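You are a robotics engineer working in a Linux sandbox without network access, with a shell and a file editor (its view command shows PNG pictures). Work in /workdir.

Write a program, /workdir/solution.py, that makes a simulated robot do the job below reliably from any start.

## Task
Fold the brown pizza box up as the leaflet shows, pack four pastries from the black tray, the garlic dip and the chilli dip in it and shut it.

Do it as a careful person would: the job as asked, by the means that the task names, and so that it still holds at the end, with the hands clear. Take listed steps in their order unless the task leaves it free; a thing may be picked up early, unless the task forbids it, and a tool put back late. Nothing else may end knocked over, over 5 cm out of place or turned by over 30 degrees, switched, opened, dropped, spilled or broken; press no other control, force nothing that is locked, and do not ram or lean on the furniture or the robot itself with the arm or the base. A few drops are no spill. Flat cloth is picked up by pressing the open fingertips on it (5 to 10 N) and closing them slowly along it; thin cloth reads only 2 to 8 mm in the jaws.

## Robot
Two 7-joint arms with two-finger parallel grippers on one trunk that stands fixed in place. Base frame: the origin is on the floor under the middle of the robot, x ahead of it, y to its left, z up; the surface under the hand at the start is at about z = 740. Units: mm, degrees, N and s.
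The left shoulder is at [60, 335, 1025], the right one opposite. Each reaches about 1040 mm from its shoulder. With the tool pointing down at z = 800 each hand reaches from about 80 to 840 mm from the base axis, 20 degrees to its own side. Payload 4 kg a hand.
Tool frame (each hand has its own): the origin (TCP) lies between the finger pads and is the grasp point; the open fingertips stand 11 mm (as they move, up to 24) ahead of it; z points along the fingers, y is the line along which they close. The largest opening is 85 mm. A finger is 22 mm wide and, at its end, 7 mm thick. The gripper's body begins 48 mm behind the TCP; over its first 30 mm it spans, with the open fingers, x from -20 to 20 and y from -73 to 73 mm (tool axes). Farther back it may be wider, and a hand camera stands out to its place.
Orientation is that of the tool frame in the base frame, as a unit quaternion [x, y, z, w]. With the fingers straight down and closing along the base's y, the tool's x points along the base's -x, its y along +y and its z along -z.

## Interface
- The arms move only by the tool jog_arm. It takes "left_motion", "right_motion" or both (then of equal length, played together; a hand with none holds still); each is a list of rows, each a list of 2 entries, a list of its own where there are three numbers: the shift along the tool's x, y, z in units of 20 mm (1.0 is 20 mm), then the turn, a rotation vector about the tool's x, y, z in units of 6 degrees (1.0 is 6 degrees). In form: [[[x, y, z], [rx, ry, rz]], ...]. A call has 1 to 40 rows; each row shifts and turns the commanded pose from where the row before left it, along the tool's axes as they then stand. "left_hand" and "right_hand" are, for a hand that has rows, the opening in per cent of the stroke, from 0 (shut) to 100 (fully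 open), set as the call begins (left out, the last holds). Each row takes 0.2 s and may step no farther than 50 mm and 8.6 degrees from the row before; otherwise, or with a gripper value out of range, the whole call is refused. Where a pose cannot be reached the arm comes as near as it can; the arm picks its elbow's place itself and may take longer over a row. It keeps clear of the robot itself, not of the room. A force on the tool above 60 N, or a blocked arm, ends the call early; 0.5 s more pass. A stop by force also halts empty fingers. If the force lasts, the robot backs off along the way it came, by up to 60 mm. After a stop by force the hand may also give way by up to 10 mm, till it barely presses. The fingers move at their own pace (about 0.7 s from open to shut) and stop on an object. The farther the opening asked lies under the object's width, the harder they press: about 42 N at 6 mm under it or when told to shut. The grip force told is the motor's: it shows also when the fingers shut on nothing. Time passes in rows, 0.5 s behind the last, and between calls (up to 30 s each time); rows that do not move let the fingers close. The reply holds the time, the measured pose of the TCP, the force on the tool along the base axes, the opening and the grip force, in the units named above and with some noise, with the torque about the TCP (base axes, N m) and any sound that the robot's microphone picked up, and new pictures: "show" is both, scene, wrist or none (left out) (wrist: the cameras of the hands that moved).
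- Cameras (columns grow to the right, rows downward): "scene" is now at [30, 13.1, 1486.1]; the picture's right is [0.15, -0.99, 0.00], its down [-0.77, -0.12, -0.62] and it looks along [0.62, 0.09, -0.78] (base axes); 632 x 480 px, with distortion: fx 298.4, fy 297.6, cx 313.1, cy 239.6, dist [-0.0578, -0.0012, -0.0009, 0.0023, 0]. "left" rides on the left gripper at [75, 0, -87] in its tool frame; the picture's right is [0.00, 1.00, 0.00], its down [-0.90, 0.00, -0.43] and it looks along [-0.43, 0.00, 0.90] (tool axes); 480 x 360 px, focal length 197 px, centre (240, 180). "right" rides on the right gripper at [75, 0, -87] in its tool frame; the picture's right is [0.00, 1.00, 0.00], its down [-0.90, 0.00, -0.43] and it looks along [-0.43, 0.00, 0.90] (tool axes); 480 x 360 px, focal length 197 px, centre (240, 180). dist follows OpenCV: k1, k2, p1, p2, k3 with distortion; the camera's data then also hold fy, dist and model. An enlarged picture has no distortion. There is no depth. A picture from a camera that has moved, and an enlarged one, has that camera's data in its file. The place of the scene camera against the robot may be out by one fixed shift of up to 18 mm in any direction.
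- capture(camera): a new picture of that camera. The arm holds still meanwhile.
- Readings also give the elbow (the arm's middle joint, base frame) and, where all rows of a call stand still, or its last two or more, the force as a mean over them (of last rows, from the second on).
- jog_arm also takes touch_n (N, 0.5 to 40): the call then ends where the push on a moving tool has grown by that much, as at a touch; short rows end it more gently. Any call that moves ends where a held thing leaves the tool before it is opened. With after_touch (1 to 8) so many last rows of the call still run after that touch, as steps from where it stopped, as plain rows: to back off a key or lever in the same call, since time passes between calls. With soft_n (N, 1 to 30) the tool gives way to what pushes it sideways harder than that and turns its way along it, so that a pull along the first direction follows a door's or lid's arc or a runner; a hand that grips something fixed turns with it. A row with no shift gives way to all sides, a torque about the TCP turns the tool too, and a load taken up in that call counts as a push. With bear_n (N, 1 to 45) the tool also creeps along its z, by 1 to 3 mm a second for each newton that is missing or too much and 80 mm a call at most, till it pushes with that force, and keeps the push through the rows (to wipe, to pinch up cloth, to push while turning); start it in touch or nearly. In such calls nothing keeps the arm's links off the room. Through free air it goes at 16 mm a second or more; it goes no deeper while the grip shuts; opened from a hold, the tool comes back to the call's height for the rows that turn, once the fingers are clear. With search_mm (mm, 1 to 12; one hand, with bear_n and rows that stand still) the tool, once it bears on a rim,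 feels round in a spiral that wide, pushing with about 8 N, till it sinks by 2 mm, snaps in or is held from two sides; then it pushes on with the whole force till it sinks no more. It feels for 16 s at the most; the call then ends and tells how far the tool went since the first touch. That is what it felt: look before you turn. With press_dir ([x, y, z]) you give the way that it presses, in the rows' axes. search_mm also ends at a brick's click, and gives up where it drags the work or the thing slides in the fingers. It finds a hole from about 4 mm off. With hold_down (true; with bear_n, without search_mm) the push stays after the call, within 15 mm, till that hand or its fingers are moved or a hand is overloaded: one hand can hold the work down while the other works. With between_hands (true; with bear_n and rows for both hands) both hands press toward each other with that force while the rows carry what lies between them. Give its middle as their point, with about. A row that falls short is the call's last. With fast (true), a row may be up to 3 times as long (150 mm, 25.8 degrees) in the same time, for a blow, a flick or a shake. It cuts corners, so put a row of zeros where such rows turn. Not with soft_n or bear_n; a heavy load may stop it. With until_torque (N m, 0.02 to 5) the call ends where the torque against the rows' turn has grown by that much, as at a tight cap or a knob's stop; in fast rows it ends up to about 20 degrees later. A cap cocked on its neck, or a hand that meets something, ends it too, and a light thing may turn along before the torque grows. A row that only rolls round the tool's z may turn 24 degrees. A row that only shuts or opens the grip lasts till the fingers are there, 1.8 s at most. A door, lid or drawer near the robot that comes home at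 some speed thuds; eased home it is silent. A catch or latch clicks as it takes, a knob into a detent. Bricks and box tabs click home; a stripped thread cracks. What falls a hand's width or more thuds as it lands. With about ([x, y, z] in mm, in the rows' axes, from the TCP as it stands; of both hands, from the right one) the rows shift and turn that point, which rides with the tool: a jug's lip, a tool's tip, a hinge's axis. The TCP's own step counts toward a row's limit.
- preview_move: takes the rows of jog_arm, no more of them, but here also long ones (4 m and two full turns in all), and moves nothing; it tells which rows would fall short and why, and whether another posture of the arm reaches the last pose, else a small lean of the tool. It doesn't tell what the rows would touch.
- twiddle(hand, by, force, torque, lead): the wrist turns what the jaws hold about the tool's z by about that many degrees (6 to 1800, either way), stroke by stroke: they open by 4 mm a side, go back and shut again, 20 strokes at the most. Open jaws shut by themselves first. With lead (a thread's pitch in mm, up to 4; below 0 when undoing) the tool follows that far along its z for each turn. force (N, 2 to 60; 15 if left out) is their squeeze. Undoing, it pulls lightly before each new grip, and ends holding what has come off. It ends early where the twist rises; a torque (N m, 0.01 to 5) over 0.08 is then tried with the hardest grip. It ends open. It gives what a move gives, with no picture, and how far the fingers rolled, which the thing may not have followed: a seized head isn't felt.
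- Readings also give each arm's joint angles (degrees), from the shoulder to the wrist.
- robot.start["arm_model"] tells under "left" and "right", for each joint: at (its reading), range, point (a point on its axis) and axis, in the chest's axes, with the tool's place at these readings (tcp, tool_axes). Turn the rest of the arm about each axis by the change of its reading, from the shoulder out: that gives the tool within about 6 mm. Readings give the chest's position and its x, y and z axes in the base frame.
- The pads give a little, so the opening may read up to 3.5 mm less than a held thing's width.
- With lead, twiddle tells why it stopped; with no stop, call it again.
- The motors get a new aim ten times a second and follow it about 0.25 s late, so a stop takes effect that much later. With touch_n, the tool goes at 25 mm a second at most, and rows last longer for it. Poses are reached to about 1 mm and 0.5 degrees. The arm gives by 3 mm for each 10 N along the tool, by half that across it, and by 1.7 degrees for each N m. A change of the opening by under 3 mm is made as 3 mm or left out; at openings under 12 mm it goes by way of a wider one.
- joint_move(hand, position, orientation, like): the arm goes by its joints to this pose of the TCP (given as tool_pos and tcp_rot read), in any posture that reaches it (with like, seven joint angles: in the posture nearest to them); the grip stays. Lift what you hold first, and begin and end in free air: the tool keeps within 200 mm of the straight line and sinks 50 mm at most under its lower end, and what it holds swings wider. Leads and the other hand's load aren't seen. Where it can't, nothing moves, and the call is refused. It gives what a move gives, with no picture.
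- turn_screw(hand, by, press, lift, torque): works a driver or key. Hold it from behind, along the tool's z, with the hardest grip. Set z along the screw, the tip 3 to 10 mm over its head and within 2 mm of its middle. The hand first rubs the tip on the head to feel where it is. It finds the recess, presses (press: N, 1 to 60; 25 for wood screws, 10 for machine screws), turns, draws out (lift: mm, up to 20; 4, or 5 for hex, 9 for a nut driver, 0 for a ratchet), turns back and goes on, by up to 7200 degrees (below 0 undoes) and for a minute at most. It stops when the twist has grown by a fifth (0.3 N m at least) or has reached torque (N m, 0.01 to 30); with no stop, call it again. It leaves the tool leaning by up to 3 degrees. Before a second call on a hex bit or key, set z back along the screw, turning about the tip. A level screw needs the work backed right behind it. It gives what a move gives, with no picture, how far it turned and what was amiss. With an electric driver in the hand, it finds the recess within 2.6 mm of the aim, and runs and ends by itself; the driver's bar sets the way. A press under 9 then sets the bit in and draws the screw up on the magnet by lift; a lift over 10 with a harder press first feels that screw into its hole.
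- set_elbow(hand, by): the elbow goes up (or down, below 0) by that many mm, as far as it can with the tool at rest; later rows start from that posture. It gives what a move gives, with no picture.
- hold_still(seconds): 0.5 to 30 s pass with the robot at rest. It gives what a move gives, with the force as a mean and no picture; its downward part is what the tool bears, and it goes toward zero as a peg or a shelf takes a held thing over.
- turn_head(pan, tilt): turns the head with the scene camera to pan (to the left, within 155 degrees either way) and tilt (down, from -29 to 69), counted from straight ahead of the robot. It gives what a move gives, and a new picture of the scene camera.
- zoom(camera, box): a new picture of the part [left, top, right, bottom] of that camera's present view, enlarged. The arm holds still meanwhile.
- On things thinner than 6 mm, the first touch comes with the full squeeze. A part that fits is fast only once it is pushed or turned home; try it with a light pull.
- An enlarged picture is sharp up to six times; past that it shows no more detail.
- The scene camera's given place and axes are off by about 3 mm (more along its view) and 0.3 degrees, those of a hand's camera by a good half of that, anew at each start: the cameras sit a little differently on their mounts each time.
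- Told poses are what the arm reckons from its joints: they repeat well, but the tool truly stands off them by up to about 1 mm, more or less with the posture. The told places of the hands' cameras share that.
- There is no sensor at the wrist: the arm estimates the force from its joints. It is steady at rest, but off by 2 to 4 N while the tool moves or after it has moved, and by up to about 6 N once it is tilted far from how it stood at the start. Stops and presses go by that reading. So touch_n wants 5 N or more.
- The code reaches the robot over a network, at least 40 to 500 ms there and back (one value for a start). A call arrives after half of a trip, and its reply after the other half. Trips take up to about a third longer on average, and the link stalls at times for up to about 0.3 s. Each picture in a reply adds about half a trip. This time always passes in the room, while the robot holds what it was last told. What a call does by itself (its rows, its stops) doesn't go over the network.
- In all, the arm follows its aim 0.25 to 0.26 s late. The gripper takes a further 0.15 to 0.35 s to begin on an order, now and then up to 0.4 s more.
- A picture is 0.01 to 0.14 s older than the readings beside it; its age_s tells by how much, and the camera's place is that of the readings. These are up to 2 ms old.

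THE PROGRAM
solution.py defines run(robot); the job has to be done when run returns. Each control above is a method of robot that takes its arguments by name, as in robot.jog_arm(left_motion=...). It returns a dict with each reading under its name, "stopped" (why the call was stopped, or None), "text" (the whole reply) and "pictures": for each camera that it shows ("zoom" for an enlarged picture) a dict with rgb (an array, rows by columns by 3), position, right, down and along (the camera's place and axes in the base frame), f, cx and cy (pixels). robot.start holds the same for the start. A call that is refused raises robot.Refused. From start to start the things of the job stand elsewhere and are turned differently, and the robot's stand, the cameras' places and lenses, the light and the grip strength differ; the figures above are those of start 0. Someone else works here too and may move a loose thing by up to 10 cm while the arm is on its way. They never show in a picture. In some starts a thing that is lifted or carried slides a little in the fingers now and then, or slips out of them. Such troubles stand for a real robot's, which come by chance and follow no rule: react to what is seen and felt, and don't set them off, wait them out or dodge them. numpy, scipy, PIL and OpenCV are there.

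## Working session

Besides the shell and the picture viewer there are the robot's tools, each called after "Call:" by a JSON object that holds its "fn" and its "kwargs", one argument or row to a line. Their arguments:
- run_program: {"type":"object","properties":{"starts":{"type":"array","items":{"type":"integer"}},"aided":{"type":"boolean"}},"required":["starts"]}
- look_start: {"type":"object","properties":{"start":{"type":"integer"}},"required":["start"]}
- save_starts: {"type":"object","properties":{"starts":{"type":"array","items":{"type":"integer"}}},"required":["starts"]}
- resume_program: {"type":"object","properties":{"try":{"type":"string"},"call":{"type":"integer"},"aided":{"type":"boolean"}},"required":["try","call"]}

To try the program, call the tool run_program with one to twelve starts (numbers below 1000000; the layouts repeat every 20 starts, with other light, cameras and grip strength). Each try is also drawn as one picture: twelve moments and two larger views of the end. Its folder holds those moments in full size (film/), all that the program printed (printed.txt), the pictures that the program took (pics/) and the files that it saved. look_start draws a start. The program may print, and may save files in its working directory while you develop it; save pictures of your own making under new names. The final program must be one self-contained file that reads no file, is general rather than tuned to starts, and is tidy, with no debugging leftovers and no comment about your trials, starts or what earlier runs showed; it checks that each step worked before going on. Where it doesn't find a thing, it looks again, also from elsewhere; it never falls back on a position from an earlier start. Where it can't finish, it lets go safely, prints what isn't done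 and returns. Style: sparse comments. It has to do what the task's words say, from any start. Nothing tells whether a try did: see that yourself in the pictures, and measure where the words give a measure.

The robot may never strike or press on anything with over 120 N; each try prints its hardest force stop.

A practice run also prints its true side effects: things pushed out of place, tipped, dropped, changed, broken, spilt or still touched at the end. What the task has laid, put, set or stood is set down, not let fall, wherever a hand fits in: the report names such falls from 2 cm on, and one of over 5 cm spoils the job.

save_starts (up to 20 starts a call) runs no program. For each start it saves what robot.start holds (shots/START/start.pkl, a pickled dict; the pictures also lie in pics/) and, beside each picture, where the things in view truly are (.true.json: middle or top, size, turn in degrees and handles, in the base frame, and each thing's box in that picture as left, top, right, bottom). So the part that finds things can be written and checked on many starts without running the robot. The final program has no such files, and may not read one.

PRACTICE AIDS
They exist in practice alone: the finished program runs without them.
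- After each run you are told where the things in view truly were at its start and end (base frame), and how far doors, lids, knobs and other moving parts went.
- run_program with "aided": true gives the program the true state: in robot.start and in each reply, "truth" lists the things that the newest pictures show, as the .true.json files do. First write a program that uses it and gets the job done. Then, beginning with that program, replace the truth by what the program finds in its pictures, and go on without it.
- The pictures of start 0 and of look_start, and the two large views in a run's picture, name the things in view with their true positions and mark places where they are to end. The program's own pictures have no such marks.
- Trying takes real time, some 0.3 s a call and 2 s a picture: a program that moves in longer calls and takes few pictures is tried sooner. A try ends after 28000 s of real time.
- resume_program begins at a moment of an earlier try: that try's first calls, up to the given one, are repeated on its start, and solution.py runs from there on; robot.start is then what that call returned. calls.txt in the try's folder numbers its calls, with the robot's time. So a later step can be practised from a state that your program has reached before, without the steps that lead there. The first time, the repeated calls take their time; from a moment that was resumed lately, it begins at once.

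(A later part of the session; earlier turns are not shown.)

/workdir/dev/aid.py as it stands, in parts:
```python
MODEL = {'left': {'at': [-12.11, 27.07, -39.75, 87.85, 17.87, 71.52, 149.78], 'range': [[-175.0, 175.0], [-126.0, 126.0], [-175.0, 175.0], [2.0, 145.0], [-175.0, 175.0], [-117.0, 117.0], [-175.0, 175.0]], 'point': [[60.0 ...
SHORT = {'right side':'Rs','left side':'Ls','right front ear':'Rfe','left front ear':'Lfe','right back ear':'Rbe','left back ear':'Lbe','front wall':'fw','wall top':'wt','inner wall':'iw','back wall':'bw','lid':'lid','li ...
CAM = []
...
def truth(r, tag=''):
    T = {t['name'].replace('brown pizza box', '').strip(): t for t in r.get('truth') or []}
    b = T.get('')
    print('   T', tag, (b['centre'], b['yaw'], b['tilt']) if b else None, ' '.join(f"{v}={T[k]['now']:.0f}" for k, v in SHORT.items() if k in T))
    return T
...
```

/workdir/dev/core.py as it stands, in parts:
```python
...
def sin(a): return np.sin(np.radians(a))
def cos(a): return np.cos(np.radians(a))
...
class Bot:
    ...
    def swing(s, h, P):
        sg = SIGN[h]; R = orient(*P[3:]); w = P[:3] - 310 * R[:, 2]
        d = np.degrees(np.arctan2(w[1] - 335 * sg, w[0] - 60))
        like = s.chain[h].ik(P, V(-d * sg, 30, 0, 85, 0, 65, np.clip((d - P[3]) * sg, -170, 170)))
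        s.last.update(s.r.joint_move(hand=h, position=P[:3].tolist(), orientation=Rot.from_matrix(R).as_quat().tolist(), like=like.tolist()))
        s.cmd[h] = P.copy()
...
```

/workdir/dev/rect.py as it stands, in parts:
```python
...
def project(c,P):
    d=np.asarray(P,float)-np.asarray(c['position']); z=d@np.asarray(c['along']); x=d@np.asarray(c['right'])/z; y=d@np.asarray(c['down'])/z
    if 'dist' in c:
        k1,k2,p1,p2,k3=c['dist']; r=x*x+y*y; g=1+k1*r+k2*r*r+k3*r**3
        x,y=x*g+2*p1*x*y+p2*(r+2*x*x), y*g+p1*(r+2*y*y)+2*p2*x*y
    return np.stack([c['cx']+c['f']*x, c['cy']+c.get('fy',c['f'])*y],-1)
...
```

View /tmp/a.png

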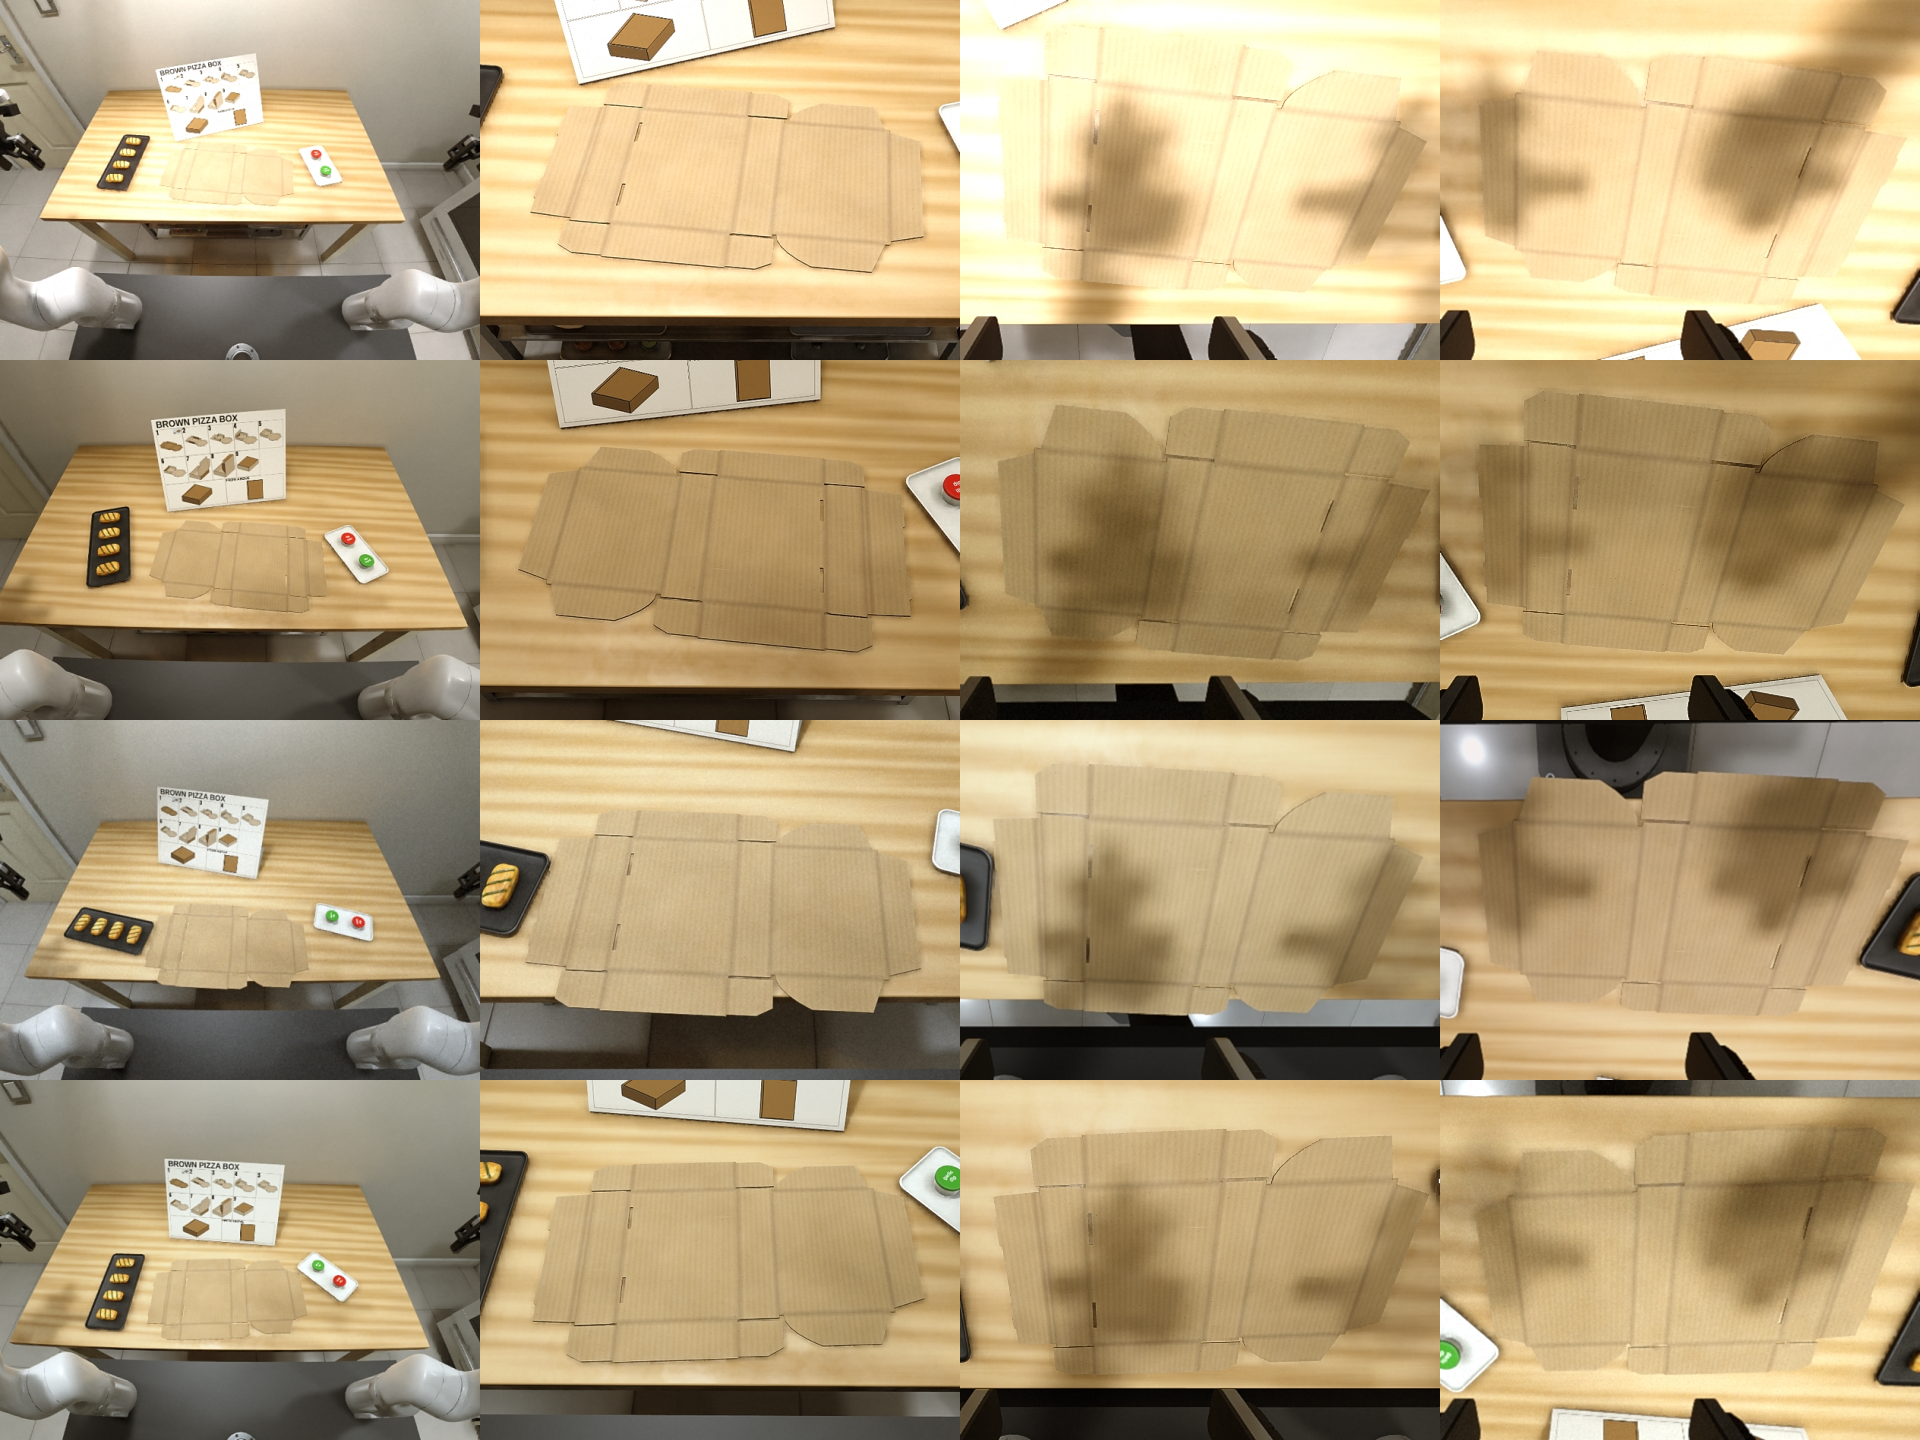

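```bash
cd /workdir; cat > /tmp/v.py <<'E'
import pickle,glob,cv2,numpy as np,sys
sys.path.insert(0,'/workdir/dev')
from rect import project
res=.33
xs=np.arange(165,-165,-res); ys=np.arange(205,-340,-res)
Xg,Yg=np.meshgrid(xs,ys,indexing='ij')
ims=[]
for f in sorted(glob.glob('/workdir/runs/032*/survey.pkl')):
    D=pickle.load(open(f,'rb'))
    T={t['name']:t for t in D['scene']['truth']}; t=T['brown pizza box']
    ax=[v['axis'] for k,v in T.items() if k.endswith('front wall') or k.endswith('inner wall')]
    yaw=np.radians(t['yaw']+180); c=t['centre']
    P=np.stack([c[0]+np.cos(yaw)*Xg-np.sin(yaw)*Yg, c[1]+np.sin(yaw)*Xg+np.cos(yaw)*Yg, np.full(Xg.shape,742.6)],-1)
    for k in ('left0','right0','left180','right180'):
        uv=project(D[k],P).astype(np.float32)
        im=cv2.remap(D[k]['rgb'],uv[...,0],uv[...,1],cv2.INTER_CUBIC).astype(np.float32)
        g=np.log(im+10); g=g-cv2.GaussianBlur(g,(0,0),25); ims.append(g)
ref=ims[12]
out=[]
for it in range(2):
  out=[]
  for g in ims:
    W=np.eye(2,3,dtype=np.float32)
    a=np.clip(cv2.GaussianBlur(ref[...,1],(0,0),2),-.1,.1); b=np.clip(cv2.GaussianBlur(g[...,1],(0,0),2),-.1,.1)
    try: cc,W=cv2.findTransformECC(a,b,W,cv2.MOTION_EUCLIDEAN,(3,40,1e-4))
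    except Exception: continue
    if abs(W[:,2]).max()<30: out.append((cv2.warpAffine(g,W,g.shape[1::-1],flags=cv2.INTER_LINEAR+cv2.WARP_INVERSE_MAP),W))
  ref=np.mean([o[0] for o in out],0)
print(len(out), np.mean([o[1] for o in out],0))
im=np.clip(128+ref*900,0,255).astype(np.uint8).copy()
for x in range(-150,151,50): cv2.putText(im,str(x),(0,int((165-x)/res)),0,.45,(0,0,255),1); cv2.line(im,(0,int((165-x)/res)),(20,int((165-x)/res)),(0,0,255))
for y in range(-300,201,50): cv2.putText(im,str(y),(int((205-y)/res),30),0,.45,(0,0,255),1); cv2.line(im,(int((205-y)/res),0),(int((205-y)/res),18),(0,0,255))
cv2.imwrite('/tmp/a.png',im[...,::-1]); np.save('/tmp/ref.npy',ref)
E
python3 /tmp/v.py
```

```text
16 [[ 9.9998188e-01  6.2813010e-04  8.9939415e-01]
 [-6.2813010e-04  9.9998188e-01  1.0431878e+01]]
```

View /tmp/a.png

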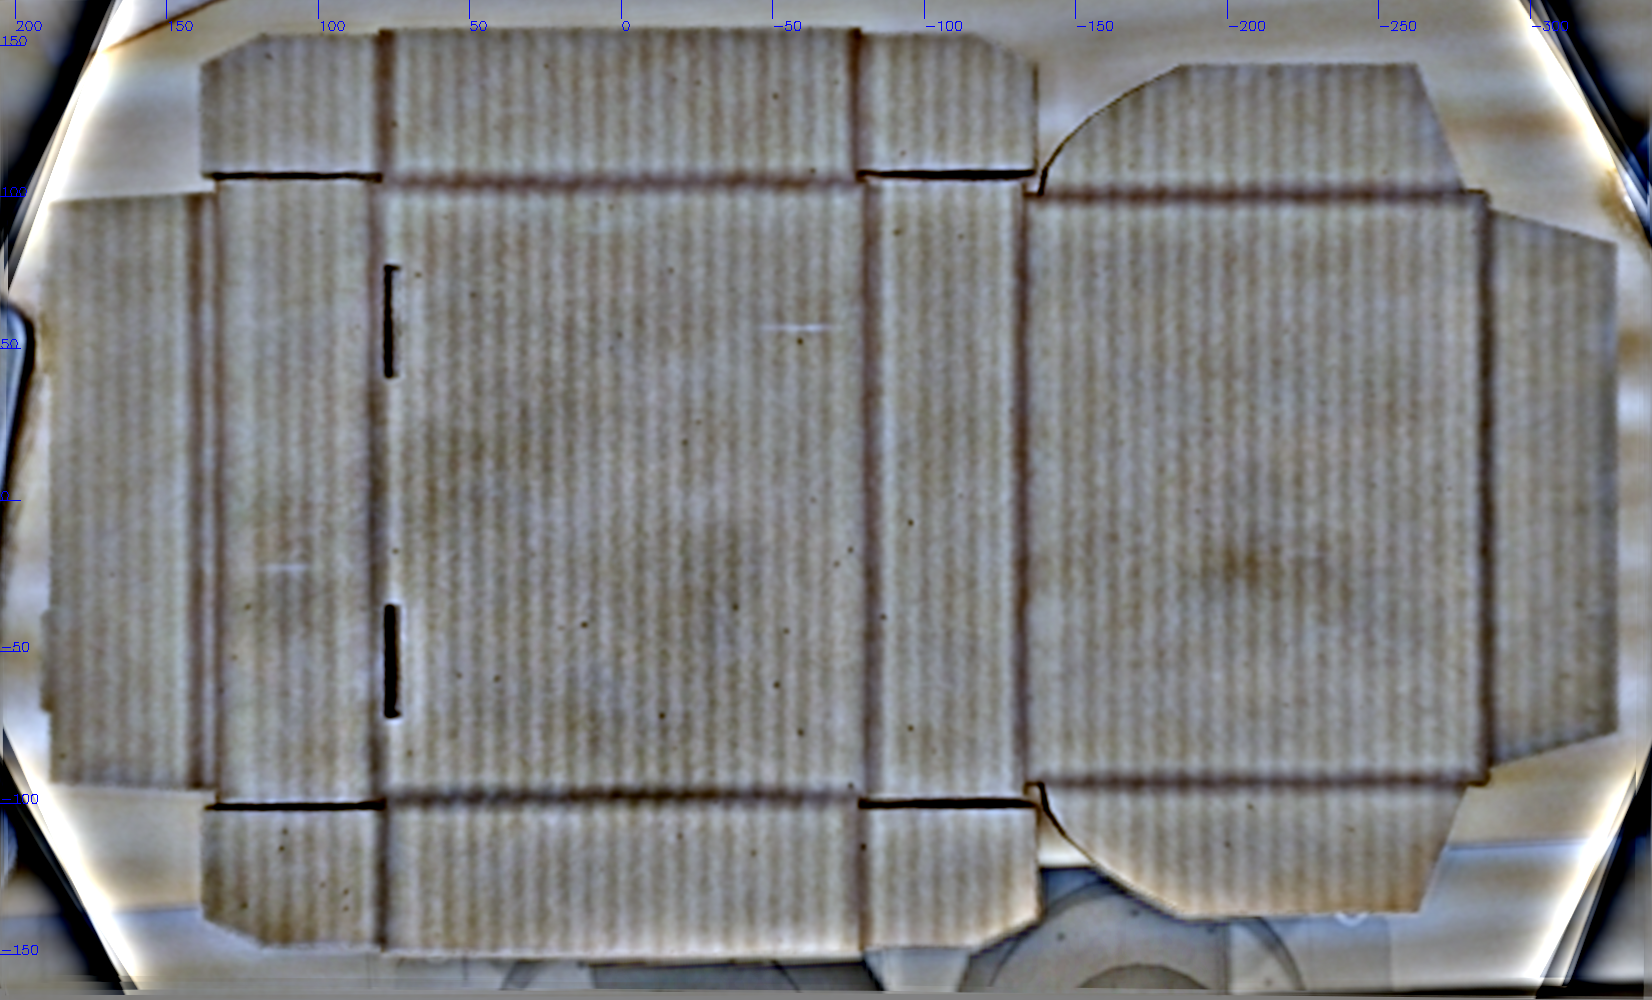

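```bash
cd /workdir
mkdir -p src; cat > src/a_geom.py <<'E'
"""Folds the pizza box, packs four pastries and two dips in it and shuts it."""
import itertools

import cv2
import numpy as np
from scipy.spatial.transform import Rotation

X, Y, Z = np.eye(3)
TABLE = 740.
CARD = 2.6
HANDS = ('left', 'right')
SIDE = {'left': 1, 'right': -1}


class Trouble(Exception):
    """A step did not work."""


def V(*values):
    return np.array(values, float)


def norm(v):
    return np.linalg.norm(v, axis=-1)


def unit(v):
    return v / (norm(v)[..., None] + 1e-12)


def sin(degrees):
    return np.sin(np.radians(degrees))


def cos(degrees):
    return np.cos(np.radians(degrees))


def heading(v):
    return np.degrees(np.arctan2(v[1], v[0]))


def wrap(degrees, period=360):
    return (degrees + period / 2) % period - period / 2


def rot(axis, degrees):
    return Rotation.from_rotvec(unit(axis) * np.radians(degrees)).as_matrix()


def span(half, step):
    return np.arange(-int(half / step), int(half / step) + 1) * step


# A tool pose is [x, y, z, azimuth of the hand's camera, lean of the wrist to +x, to +y].

def orient(azimuth, lean_x=0., lean_y=0.):
    return rot(V(-lean_y, lean_x, 0), np.hypot(lean_x, lean_y)) @ rot(Z, azimuth) @ np.diag([1., -1., -1.])


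def tips(width):
    """How far the fingertips stand ahead of the TCP at this opening."""
    return np.sqrt(57.15 ** 2 - (width / 2 - 5) ** 2) - 32.6


def pose(point, azimuth, lean=(0, 0), at=(0, 0, tips(0))):
    """The pose that puts the tool's point `at` on `point`."""
    return np.r_[V(*point) - orient(azimuth, *lean) @ V(*at), azimuth, lean]


def shift(tool, offset):
    return tool + np.r_[offset, 0, 0, 0]


class Frame:
    """The box's floor: x to the far side, y to the front wall, which is on the left if front is 1."""

    def __init__(self, x, y, yaw, front):
        self.centre, self.yaw, self.front = V(x, y, TABLE), yaw, front
        self.axes = rot(Z, yaw) @ np.diag([1., front, 1.])

    def vec(self, x, y, z=0):
        return self.axes @ V(x, y, z)

    def point(self, x, y, z=0):
        return self.centre + self.vec(x, y, z)

    def place(self, points):
        return self.centre + points @ self.axes.T

    def local(self, points):
        return (points - self.centre) @ self.axes

    def pose(self, point, azimuth, lean=(0, 0), at=(0, 0, tips(0))):
        return pose(self.point(*point), self.yaw + self.front * azimuth, self.vec(*lean)[:2],
                    (at[0], self.front * at[1], at[2]))

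    def moved(self, x, y, yaw=0):
        return Frame(self.centre[0] + x, self.centre[1] + y, self.yaw + yaw, self.front)


def blank():
    """Panel -> (parent, direction away from its crease, flat outline that begins with the crease)."""
    def across(half0, y0, half1, y1):
        return [(half0, y0), (-half0, y0), (-half1, y1), (half1, y1)]
    panels = {'floor': (None, (0, 1), across(101.5, -81.5, 101.5, 81.5)),
              'front': ('floor', (0, 1), across(103, 81.5, 103, 133)),
              'rim': ('front', (0, 1), across(99, 133, 99, 140)),
              'inner': ('rim', (0, 1), across(99, 140, 95.7, 188.4)),
              'back': ('floor', (0, -1), across(103, -81.5, 103, -132.5)),
              'lid': ('back', (0, -1), across(96.5, -132.5, 96.5, -285.5)),
              'flap': ('lid', (0, -1), across(92, -285.5, 80.5, -328.5))}
    side = V((101.5, -78.3), (101.5, 78.3), (153, 78.3), (153, -78.3))
    ear = V((105.5, 78.3), (151.3, 78.3), (151.3, 117.6), (141, 138.2), (105.5, 138.2))
    wing = V((96.5, -279), (96.5, -139), (110, -143.2), (121.7, -153), (131.6, -168), (140.7, -185), (140.7, -262.4))
    for where, sx in (('far', 1), ('near', -1)):
        panels[f'{where} side'] = ('floor', (sx, 0), side * (sx, 1))
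        panels[f'{where} wing'] = ('lid', (sx, 0), wing * (sx, 1))
        for end, sy in (('front', 1), ('back', -1)):
            panels[f'{where} {end} ear'] = (f'{where} side', (0, sy), ear * (sx, sy))
    return {name: (parent, V(*out, 0), np.c_[V(*outline), np.full(len(outline), CARD / 2)])
            for name, (parent, out, outline) in panels.items()}


PANELS = blank()


def folded(angles):
    """Panel -> (rotation, offset) that take it from the flat blank to these crease angles."""
    placed = {}
    for name, (parent, out, outline) in PANELS.items():
        R, t = placed[parent] if parent else (np.eye(3), np.zeros(3))
        turn = rot(np.cross(out, Z), angles.get(name, 0))
        placed[name] = R @ turn, t + R @ (outline[0] - turn @ outline[0])
    return placed


def dotted(a, b, step=10):
    count = max(1, round(norm(b - a) / step))
    return a + (b - a) * ((np.arange(count) + .5) / count)[:, None]


def outward(outline):
    """The outward normals of a flat convex outline's edges."""
    normals = unit(np.cross(np.roll(outline, -1, 0) - outline, Z))
    return normals * np.sign(((outline - outline.mean(0)) * normals).sum(1))[:, None]


def cut_edges(name):
    """Points on a panel's cut edges and the outward normals there."""
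    outline = PANELS[name][2]
    creases = [(out, own[0]) for child, (parent, out, own) in PANELS.items() if parent and name in (child, parent)]
    edges = [(a, b, n) for a, b, n in zip(outline, np.roll(outline, -1, 0), outward(outline))
             if all(abs((a - at) @ out) + abs((b - at) @ out) > 1 for out, at in creases)]
    if name == 'floor':
        edges = [(V(37.5 * sx, y, CARD / 2), V(74.6 * sx, y, CARD / 2), n)
                 for sx in (1, -1) for y, n in ((73.6, Y), (77.6, -Y))]
    rows = [(p, n) for a, b, n in edges for p in dotted(a, b)]
    return V(*[p for p, _ in rows]), V(*[n for _, n in rows])


EDGES = {name: cut_edges(name) for name in PANELS}
E
cat > src/b_vision.py <<'E'


class View:
    """A picture without distortion, and maps of its sharp edges in twelve directions."""

    def __init__(self, picture, fix=None):
        self.rgb, self.f, self.middle = picture['rgb'], picture['f'], V(picture['cx'], picture['cy'])
        self.eye, self.axes = V(*picture['position']), V(picture['right'], picture['down'], picture['along'])
        if fix is not None:
            self.eye, self.axes = fix[0] @ self.eye + fix[1], self.axes @ fix[0].T
        self.maps = {}

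    def project(self, points):
        seen = (points - self.eye) @ self.axes.T
        return self.middle + self.f * seen[..., :2] / seen[..., 2:]

    def plan(self, xs, ys, z=TABLE):
        """The picture laid on a level plane (rows along x, columns along y), and where it is valid."""
        grid = np.stack(np.broadcast_arrays(xs[:, None], ys, z), -1)
        uv = self.project(grid).astype(np.float32)
        valid = ((uv >= 0) & (uv <= V(*self.rgb.shape[1::-1]) - 1)).all(-1)
        return cv2.remap(self.rgb, uv[..., 0], uv[..., 1], cv2.INTER_LINEAR).astype(np.float32), valid

    def edges(self, slack):
        if 0 not in self.maps:
            light, maps = np.log(self.rgb.astype(np.float32) + 25), []
            v, u = np.mgrid[-7:8, -7:8]
            for angle in range(0, 180, 15):
                along, across = u * cos(angle) + v * sin(angle), v * cos(angle) - u * sin(angle)
                kernel = across * np.exp(-(across / .8) ** 2 / 2 - (along / 3) ** 2 / 2)
                slope = cv2.filter2D(light, -1, (kernel / (kernel * across).sum()).astype(np.float32))
                slope = np.sqrt(cv2.transform(slope * slope, np.ones((1, 3))))
                usual = cv2.GaussianBlur(slope, (0, 0), 3.5)
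                maps.append((slope - usual) / (usual + .008))
            self.maps[0] = np.pad(maps, ((0, 0), (1, 1), (1, 1)))
        if slack not in self.maps:
            wide = [cv2.dilate(m, np.ones((2 * slack + 1,) * 2)) for m in self.maps[0]]
            self.maps[slack] = np.array([m - cv2.GaussianBlur(m, (0, 0), 3 + 3 * slack) for m in wide])
        return self.maps[slack]

    def response(self, points, tangents, offsets=np.zeros((1, 3)), slack=0):
        """How strongly an edge shows at each point, for each offset of the points."""
        maps = self.edges(slack)
        run = self.project(points + tangents) - self.project(points)
        way = np.round(heading(run.T) / 15).astype(int) % 12
        uv = np.clip(self.project(points + offsets[:, None]) + 1, 0, V(*maps.shape[:0:-1]) - 1.001)
        if slack:
            u, v = np.moveaxis((uv + .5).astype(int), -1, 0)
            return maps[way, v, u]
        (u, v), (a, b) = np.moveaxis(uv.astype(int), -1, 0), np.moveaxis(uv % 1, -1, 0)
        return ((maps[way, v, u] * (1 - a) + maps[way, v, u + 1] * a) * (1 - b)
                + (maps[way, v + 1, u] * (1 - a) + maps[way, v + 1, u + 1] * a) * b)


def lines(angles, eye, names):
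    """Points and tangents, in the box's frame, of the edges of these panels that the eye can see."""
    placed, points, tangents = folded(angles), [], []
    for name in names:
        R, t = placed[name]
        parent, _, outline = PANELS[name]
        at, out, up = EDGES[name][0] @ R.T + t, EDGES[name][1] @ R.T, R[:, 2]
        skin = np.sign((eye - at[0]) @ up) * up * CARD / 2
        cut_shows = ((eye - at) * out).sum(1) > .15 * norm(eye - at[0])
        points += [at + skin, at[cut_shows] - skin]
        tangents += [np.cross(out, up), np.cross(out, up)[cut_shows]]
        if abs(angles.get(name, 0)) > 35:
            at, below = dotted(*outline[:2]) @ R.T + t, placed[parent][0][:, 2]
            inside = min((eye - at[0]) @ up, (eye - at[0]) @ below) > 0
            points.append(at + unit(up + below) * CARD / 2 * (1.4 if inside else -1))
            tangents.append(np.tile(unit(at[1] - at[0]), (len(at), 1)))
    points, tangents = np.vstack(points), np.vstack(tangents)
    rays, visible = unit(eye - points), np.ones(len(points), bool)
    for name, (R, t) in placed.items():
        outline, p, ray = PANELS[name][2], (points - t) @ R, rays @ R
        way = (CARD / 2 - p[:, 2]) / (ray[:, 2] + 1e-9)
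        inside = (((p + way[:, None] * ray)[:, None] - outline) * outward(outline)).sum(2).max(1) < 0
        visible &= ~(inside & (way > 0) & (abs(p[:, 2] - CARD / 2) > 1.2 * CARD / 2))
    return points[visible], tangents[visible]


def search(view, box, angles, names, reach, turns, step):
    """The frame, on a grid round this one, that fits the picture best."""
    points, tangents = lines(angles, box.local(view.eye), names)
    offsets = V(*itertools.product(span(reach, step), span(reach, step), [0]))
    slack = int(np.ceil(.5 * step * view.f / norm(view.eye - box.centre)))
    best = (-np.inf, box)
    for turn in turns:
        turned = box.moved(0, 0, turn)
        scores = view.response(turned.place(points), tangents @ turned.axes.T, offsets, slack).mean(1)
        if scores.max() > best[0]:
            best = scores.max(), turned.moved(*offsets[scores.argmax(), :2])
    return best[1]


def refine(view, box, angles, names, depth=False):
    """The nearest best frame and its score; with depth it may also leave the table along the line of sight."""
    points, tangents = lines(angles, box.local(view.eye), names)
    sight, lift = unit(view.eye - box.centre), np.zeros(3)
    for step in (1.5, 1.5, 1, 1, .5, .5, .25, .25):
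        offsets = V(*[V(x, y, 0) + 4 * z * sight
                      for x, y, z in itertools.product((0, -1, 1), (0, -1, 1), (0, -1, 1) if depth else [0])]) * step
        turned = [box.moved(0, 0, turn * step * .3) for turn in (0, -1, 1)]
        scores = V(*[view.response(f.place(points), tangents @ f.axes.T, offsets + lift).mean(1) for f in turned])
        i, j = np.unravel_index(scores.argmax(), scores.shape)
        box, lift = turned[i].moved(*offsets[j, :2]), lift + offsets[j, 2] * Z
    return box, scores.max(), lift[2]


def family(name):
    return [name] + [n for child, panel in PANELS.items() if panel[0] == name for n in family(child)]


def scan(view, box, angles, name, values, names):
    """The angle of one crease that fits the picture best, and its score."""
    scores = []
    for value in values:
        points, tangents = lines({**angles, name: value}, box.local(view.eye), names)
        scores.append(view.response(box.place(points), tangents @ box.axes.T).sum() / (len(points) + 8))
    return values[np.argmax(scores)], max(scores)
E
cat > /tmp/t1.py <<'E'
import pickle,glob,time
exec(open('/workdir/src/a_geom.py').read()+open('/workdir/src/b_vision.py').read())
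np.set_printoptions(precision=1,suppress=True)
ALL=list(PANELS)
def draw(v,B,A,lift=0):
    im=cv2.resize(v.rgb,None,fx=1.5,fy=1.5); p,t=lines(A,B.local(v.eye),ALL)
    for q in v.project(B.place(p)+lift*Z): cv2.circle(im,tuple(((q+.5)*1.5).astype(int)),1,(0,0,255),-1)
    return im
for f in sorted(glob.glob('/workdir/runs/032*/survey.pkl')):
    D=pickle.load(open(f,'rb')); T={t['name']:t for t in D['scene']['truth']}; t=T['brown pizza box']
    print(f,t['centre'],t['yaw'])
    v=View(D['zoom']); t0=time.time(); v.edges(0); t1=time.time()
    res=[]
    for fr in (1,-1):
        B=search(v,Frame(480,30,0,fr),{},ALL,150,span(45,2.5),5); B=search(v,B,{},ALL,8,span(3,.75),2)
        res.append(refine(v,B,{},ALL,True))
    B,s,l=max(res,key=lambda r:r[1]); print('scene',B.centre,round(B.yaw,2),B.front,'lift',round(l,1),[round(r[1],2) for r in res],round(t1-t0,2),round(time.time()-t1,2))
    for k in ('left0','left180','right0','right180'):
        w=View(D[k]); C=search(w,B,{},ALL,30,span(1.5,.75),2); C,s,l=refine(w,C,{},ALL); print('  ',k,C.centre,round(C.yaw,2),round(s,2))
cv2.imwrite('/tmp/a.png',draw(v,B,{},res[0][2])[...,::-1])
E
python3 /tmp/t1.py
```

```text
/workdir/runs/032_start0/survey.pkl [574.0, 121.0, 741.0] 174.0Traceback (most recent call last):
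  File "/tmp/t1.py", line 15, in <module>
    B=search(v,Frame(480,30,0,fr),{},ALL,150,span(45,2.5),5); B=search(v,B,{},ALL,8,span(3,.75),2)
  File "<string>", line 245, in search
  File "<string>", line 223, in lines
ValueError: matmul: Input operand 1 has a mismatch in its core dimension 0, with gufunc signature (n?,k),(k,m?)->(n?,m?) (size 3 is different from 0)
```

```bash
cd /workdir; python3 - <<'E'
s=open('src/a_geom.py').read()
s=s.replace("""    rows = [(p, n) for a, b, n in edges for p in dotted(a, b)]
    return V(*[p for p, _ in rows]), V(*[n for _, n in rows])""","""    rows = V(*[(p, n) for a, b, n in edges for p in dotted(a, b)]).reshape(-1, 2, 3)
    return rows[:, 0], rows[:, 1]""")
open('src/a_geom.py','w').write(s)
s=open('src/b_vision.py').read()
s=s.replace("""        skin = np.sign((eye - at[0]) @ up) * up * CARD / 2
        cut_shows = ((eye - at) * out).sum(1) > .15 * norm(eye - at[0])""","""        sight = eye - R @ outline[0] - t
        skin = np.sign(sight @ up) * up * CARD / 2
        cut_shows = (unit(eye - at) * out).sum(1) > .15""")
s=s.replace("inside = min((eye - at[0]) @ up, (eye - at[0]) @ below) > 0","inside = min(sight @ up, sight @ below) > 0")
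open('src/b_vision.py','w').write(s)
E
python3 /tmp/t1.py
```

```text
/workdir/runs/032_start0/survey.pkl [574.0, 121.0, 741.0] 174.0
scene [583.1 107.6 740. ] -6.05 1 lift 12.6 [np.float64(0.98), np.float64(0.56)] 0.37 4.64
   left0 [573.9 119.6 740. ] -5.9 0.71
   left180 [573.6 121.3 740. ] -5.9 0.77
   right0 [575.4 123.8 740. ] -5.68 0.52
   right180 [571.1 118.6 740. ] -5.9 0.63
/workdir/runs/032_start18/survey.pkl [454.0, -78.0, 741.0] -5.0
scene [455.  -70.4 740. ] -5.75 -1 lift 6.0 [np.float64(0.61), np.float64(0.96)] 0.33 4.73
   left0 [455.2 -75.7 740. ] -5.22 0.95
   left180 [451.5 -80.2 740. ] -5.22 0.85
   right0 [453.2 -78.9 740. ] -5.15 1.12
   right180 [452.  -77.7 740. ] -5.15 1.05
/workdir/runs/032_start4/survey.pkl [380.0, 108.0, 741.0] 177.0
scene [368.3 102.6 740. ] -2.65 1 lift 2.7 [np.float64(1.09), np.float64(0.81)] 0.33 4.51
   left0 [379.8 110.6 740. ] -2.42 0.81
   left180 [379.8 103.9 740. ] -2.43 0.76
   right0 [380.  107.6 740. ] -2.42 0.63
   right180 [378.8 108.4 740. ] -2.35 0.69
/workdir/runs/032_start9/survey.pkl [380.0, 114.0, 741.0] -178.0
scene [391.3 106.4 740. ] 1.75 1 lift 0.9 [np.float64(1.01), np.float64(0.7)] 0.34 4.68
   left0 [382.8 114.6 740. ] 2.05 0.83
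   left180 [376.3 113.4 740. ] 2.12 0.93
   right0 [380.6 115.1 740. ] 1.98 0.63
   right180 [380.6 115.4 740. ] 2.2 0.65
```

```bash
cd /workdir; cat > /tmp/ds.py <<'E'
import pickle,glob,time,json,re,ast
exec(open('/workdir/src/a_geom.py').read()+open('/workdir/src/b_vision.py').read())
np.set_printoptions(precision=1,suppress=True)
ALL=list(PANELS)
NM=dict(Rs='near side',Ls='far side',Rfe='near front ear',Lfe='far front ear',Rbe='near back ear',Lbe='far back ear',fw='front',wt='rim',iw='inner',bw='back',lid='lid',flap='flap',Rw='near wing',Lw='far wing')
def load(f):
    c=json.load(open(f[:-4]+'.json')); c['rgb']=cv2.imread(f)[...,::-1].copy(); return c
def data(run):
    d=glob.glob(f'/workdir/runs/{run}*')[0]
    zs=sorted(glob.glob(d+'/pics/*_zoom.png')); L=[l for l in open(d+'/printed.txt') if l.startswith('   T ')]
    out=[]
    for z,l in zip(zs[-len(L):],L):
        m=re.match(r'   T (.*?) ?(\(.*\)|None) ?(.*)',l.strip('\n'))
        out.append((z,m[1],ast.literal_eval(m[2]),{NM[k]:float(v) for k,v in re.findall(r'(\w+)=(\S+)',m[3])}))
    return out
E
cat > /tmp/t2.py <<'E'
exec(open('/tmp/ds.py').read())
for r in ('013','020','022','024','030'):
    for z,tag,p,A in data(r): print(r,z[-12:-9],tag,p,' '.join(f'{k}={A[n]:.0f}' for k,n in NM.items() if n in A)[:60]) if r in('013','020','022') else 0
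print(open(data('013')[0][0][:-4]+'.json').read())
E
python3 /tmp/t2.py
```

```text
013 023  ([467.0, -34.0, 742.0], -180.0, 0) Rs=0 Ls=0 Rbe=0 Lbe=0 fw=0 wt=0 bw=-0 lid=0
013 029 tipped ([465.0, -34.0, 758.0], -180.0, 14) Rs=0 Ls=0 Rfe=0 Lfe=0 Rbe=0 Lbe=0 fw=0 wt=0
013 035 resting ([464.0, -34.0, 753.0], -179.0, 10) Rs=0 Ls=0 Rfe=0 Lfe=0 Rbe=0 Lbe=0 fw=0 bw=-0
013 039 35 ([457.0, -33.0, 741.0], -179.0, 0) Rs=0 Ls=34 Lfe=0 Lbe=0 fw=0 wt=0 iw=0 bw=0
013 042 end ([457.0, -33.0, 741.0], -179.0, 0) Rs=0 Ls=123 Lfe=0 Lbe=0 fw=0 wt=0 iw=-0 bw=0
013 047 done ([457.0, -33.0, 741.0], -179.0, 0) Rs=0 Ls=62 Lfe=0 Lbe=0 fw=0 wt=0 iw=-0 bw=0
020 033 start ([446.0, -35.0, 742.0], -179.0, 0) Rs=0 Ls=0 Rbe=0 Lbe=0 fw=0 wt=0 bw=-0 lid=0
020 039 tipped ([443.0, -35.0, 756.0], -179.0, 18) Rs=0 Ls=0 Rfe=0 Rbe=0 Lbe=0 fw=0 wt=0 bw=-0
020 045 resting ([444.0, -35.0, 750.0], -179.0, 10) Rs=0 Ls=0 Rfe=0 Lfe=0 Lbe=0 fw=0 wt=0 bw=-0
020 049 broken ([438.0, -35.0, 741.0], -179.0, 0) Rs=0 Ls=28 Lfe=0 Lbe=0 fw=0 wt=0 iw=-0 bw=0
020 054 over ([437.0, -35.0, 741.0], -179.0, 0) Rs=0 Ls=149 Lfe=-36 Lbe=-30 fw=0 wt=-0 iw=-0 bw=0
020 060 done ([438.0, -35.0, 742.0], -179.0, 0) Rs=0 Ls=88 Lfe=-18 Lbe=-14 fw=0 wt=-0 iw=-0 bw=-0
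020 069 carried ([562.0, -37.0, 742.0], -180.0, 0) Ls=90 Lfe=-18 Lbe=-14 fw=0 wt=0 iw=0 bw=-0 Rw=0
020 076 lifted ([530.0, -35.0, 814.0], -180.0, 46) Rs=45 Ls=61 Rfe=0 Lfe=-18 Rbe=0 Lbe=-14 fw=0 bw=15
020 085 down ([562.0, -34.0, 742.0], 180.0, 0) Rs=24 Ls=88 Lfe=-18 Rbe=-0 Lbe=-14 fw=0 bw=-0 Rw=1
020 094 over ([564.0, -35.0, 741.0], -180.0, 0) Rs=157 Ls=88 Rfe=-67 Lfe=-18 Rbe=-63 fw=0 wt=-0 bw=0
020 099 done ([564.0, -35.0, 742.0], -180.0, 0) Rs=93 Ls=88 Rfe=-37 Lfe=-18 Rbe=-35 fw=0 wt=-0 bw=0
020 108 ear ([561.0, -38.0, 742.0], -179.0, 0) Ls=77 Lfe=148 Rbe=-35 Lbe=-14 fw=-0 wt=1 bw=-0 lid=0
020 115 ear ([561.0, -38.0, 742.0], -179.0, 0) Rs=90 Rfe=137 Lbe=-14 fw=-0 wt=1 iw=1 bw=0 lid=0
020 127 ear ([562.0, -35.0, 742.0], -179.0, 0) Ls=81 Rfe=79 Lfe=86 Lbe=150 fw=-0 wt=-0 iw=0 bw=-0
020 134 ear ([562.0, -35.0, 742.0], -179.0, 0) Rs=87 Rfe=79 Lfe=86 Rbe=147 fw=-0 wt=-0 iw=0 bw=-0
020 139 done ([562.0, -35.0, 742.0], -179.0, 0) Rs=86 Rfe=79 Lfe=86 Rbe=85 fw=-0 wt=-0 iw=0 bw=-0
022 102 start ([564.0, -35.0, 742.0], -180.0, 0) Rs=93 Ls=88 Rfe=-37 Lfe=-18 Rbe=-35 fw=0 wt=-0 bw=0
022 138 done ([562.0, -36.0, 742.0], -179.0, 0) Rs=85 Rfe=68 Lfe=74 Rbe=87 fw=-0 wt=-0 iw=0 bw=-0
022 145 lifted ([564.0, -36.0, 771.0], -179.0, 12) Rs=78 Rfe=68 Rbe=87 fw=-0 wt=-0 iw=0 bw=-0
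022 151 resting ([564.0, -37.0, 748.0], -179.0, 3) Rs=87 Rfe=68 Lfe=74 Rbe=87 fw=3 wt=2 iw=2
022 155 held ([564.0, -37.0, 741.0], -179.0, 0) Rs=87 Ls=82 Rbe=87 Lbe=85 fw=9 wt=4 iw=4 bw=0
022 157 up ([564.0, -38.0, 741.0], -179.0, 0) Rs=77 Rfe=88 Rbe=87 Lbe=85 fw=84 wt=7 iw=6 bw=0
022 162 roll 93 ([564.0, -38.0, 741.0], -179.0, 0) Rs=77 Ls=78 Rbe=87 Lbe=85 fw=92 wt=11 iw=10 bw=0
022 165 roll 83 ([564.0, -38.0, 741.0], -179.0, 0) Rfe=105 Lfe=106 Rbe=87 Lbe=85 fw=94 wt=26 iw=14 bw=0
022 167 roll 68 ([564.0, -38.0, 741.0], -179.0, 0) Rfe=105 Lfe=106 Rbe=87 Lbe=85 fw=93 wt=48 iw=13 bw=0
022 169 roll 54 ([564.0, -38.0, 741.0], -179.0, 0) Rfe=104 Lfe=104 Rbe=87 Lbe=85 fw=92 wt=64 iw=15 bw=0
022 171 roll 38 ([564.0, -38.0, 741.0], -179.0, 0) Rfe=90 Lfe=93 Rbe=87 Lbe=85 fw=90 wt=98 iw=15 bw=0
022 173 roll 14 ([564.0, -38.0, 741.0], -179.0, 0) Rfe=90 Lfe=90 Rbe=87 Lbe=85 fw=90 wt=98 iw=44 bw=0
022 177 squeezed ([563.0, -41.0, 742.0], -179.0, 0) Rs=90 Ls=90 Rfe=90 Lfe=90 Lbe=85 fw=89 wt=89 iw=74
022 181 free ([562.0, -31.0, 802.0], -179.0, 12) Rfe=90 Lfe=90 Rbe=87 Lbe=85 fw=88 wt=84 iw=65 bw=1
{"position": [32.2, -7.7, 1488.1], "right": [-0.0875, -0.9962, 0.0], "down": [-0.7634, 0.0671, -0.6425], "along": [0.64, -0.0562, -0.7663], "f": 1156.8, "cx": 335.4, "cy": 38.7, "age_s": 0.049}
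```

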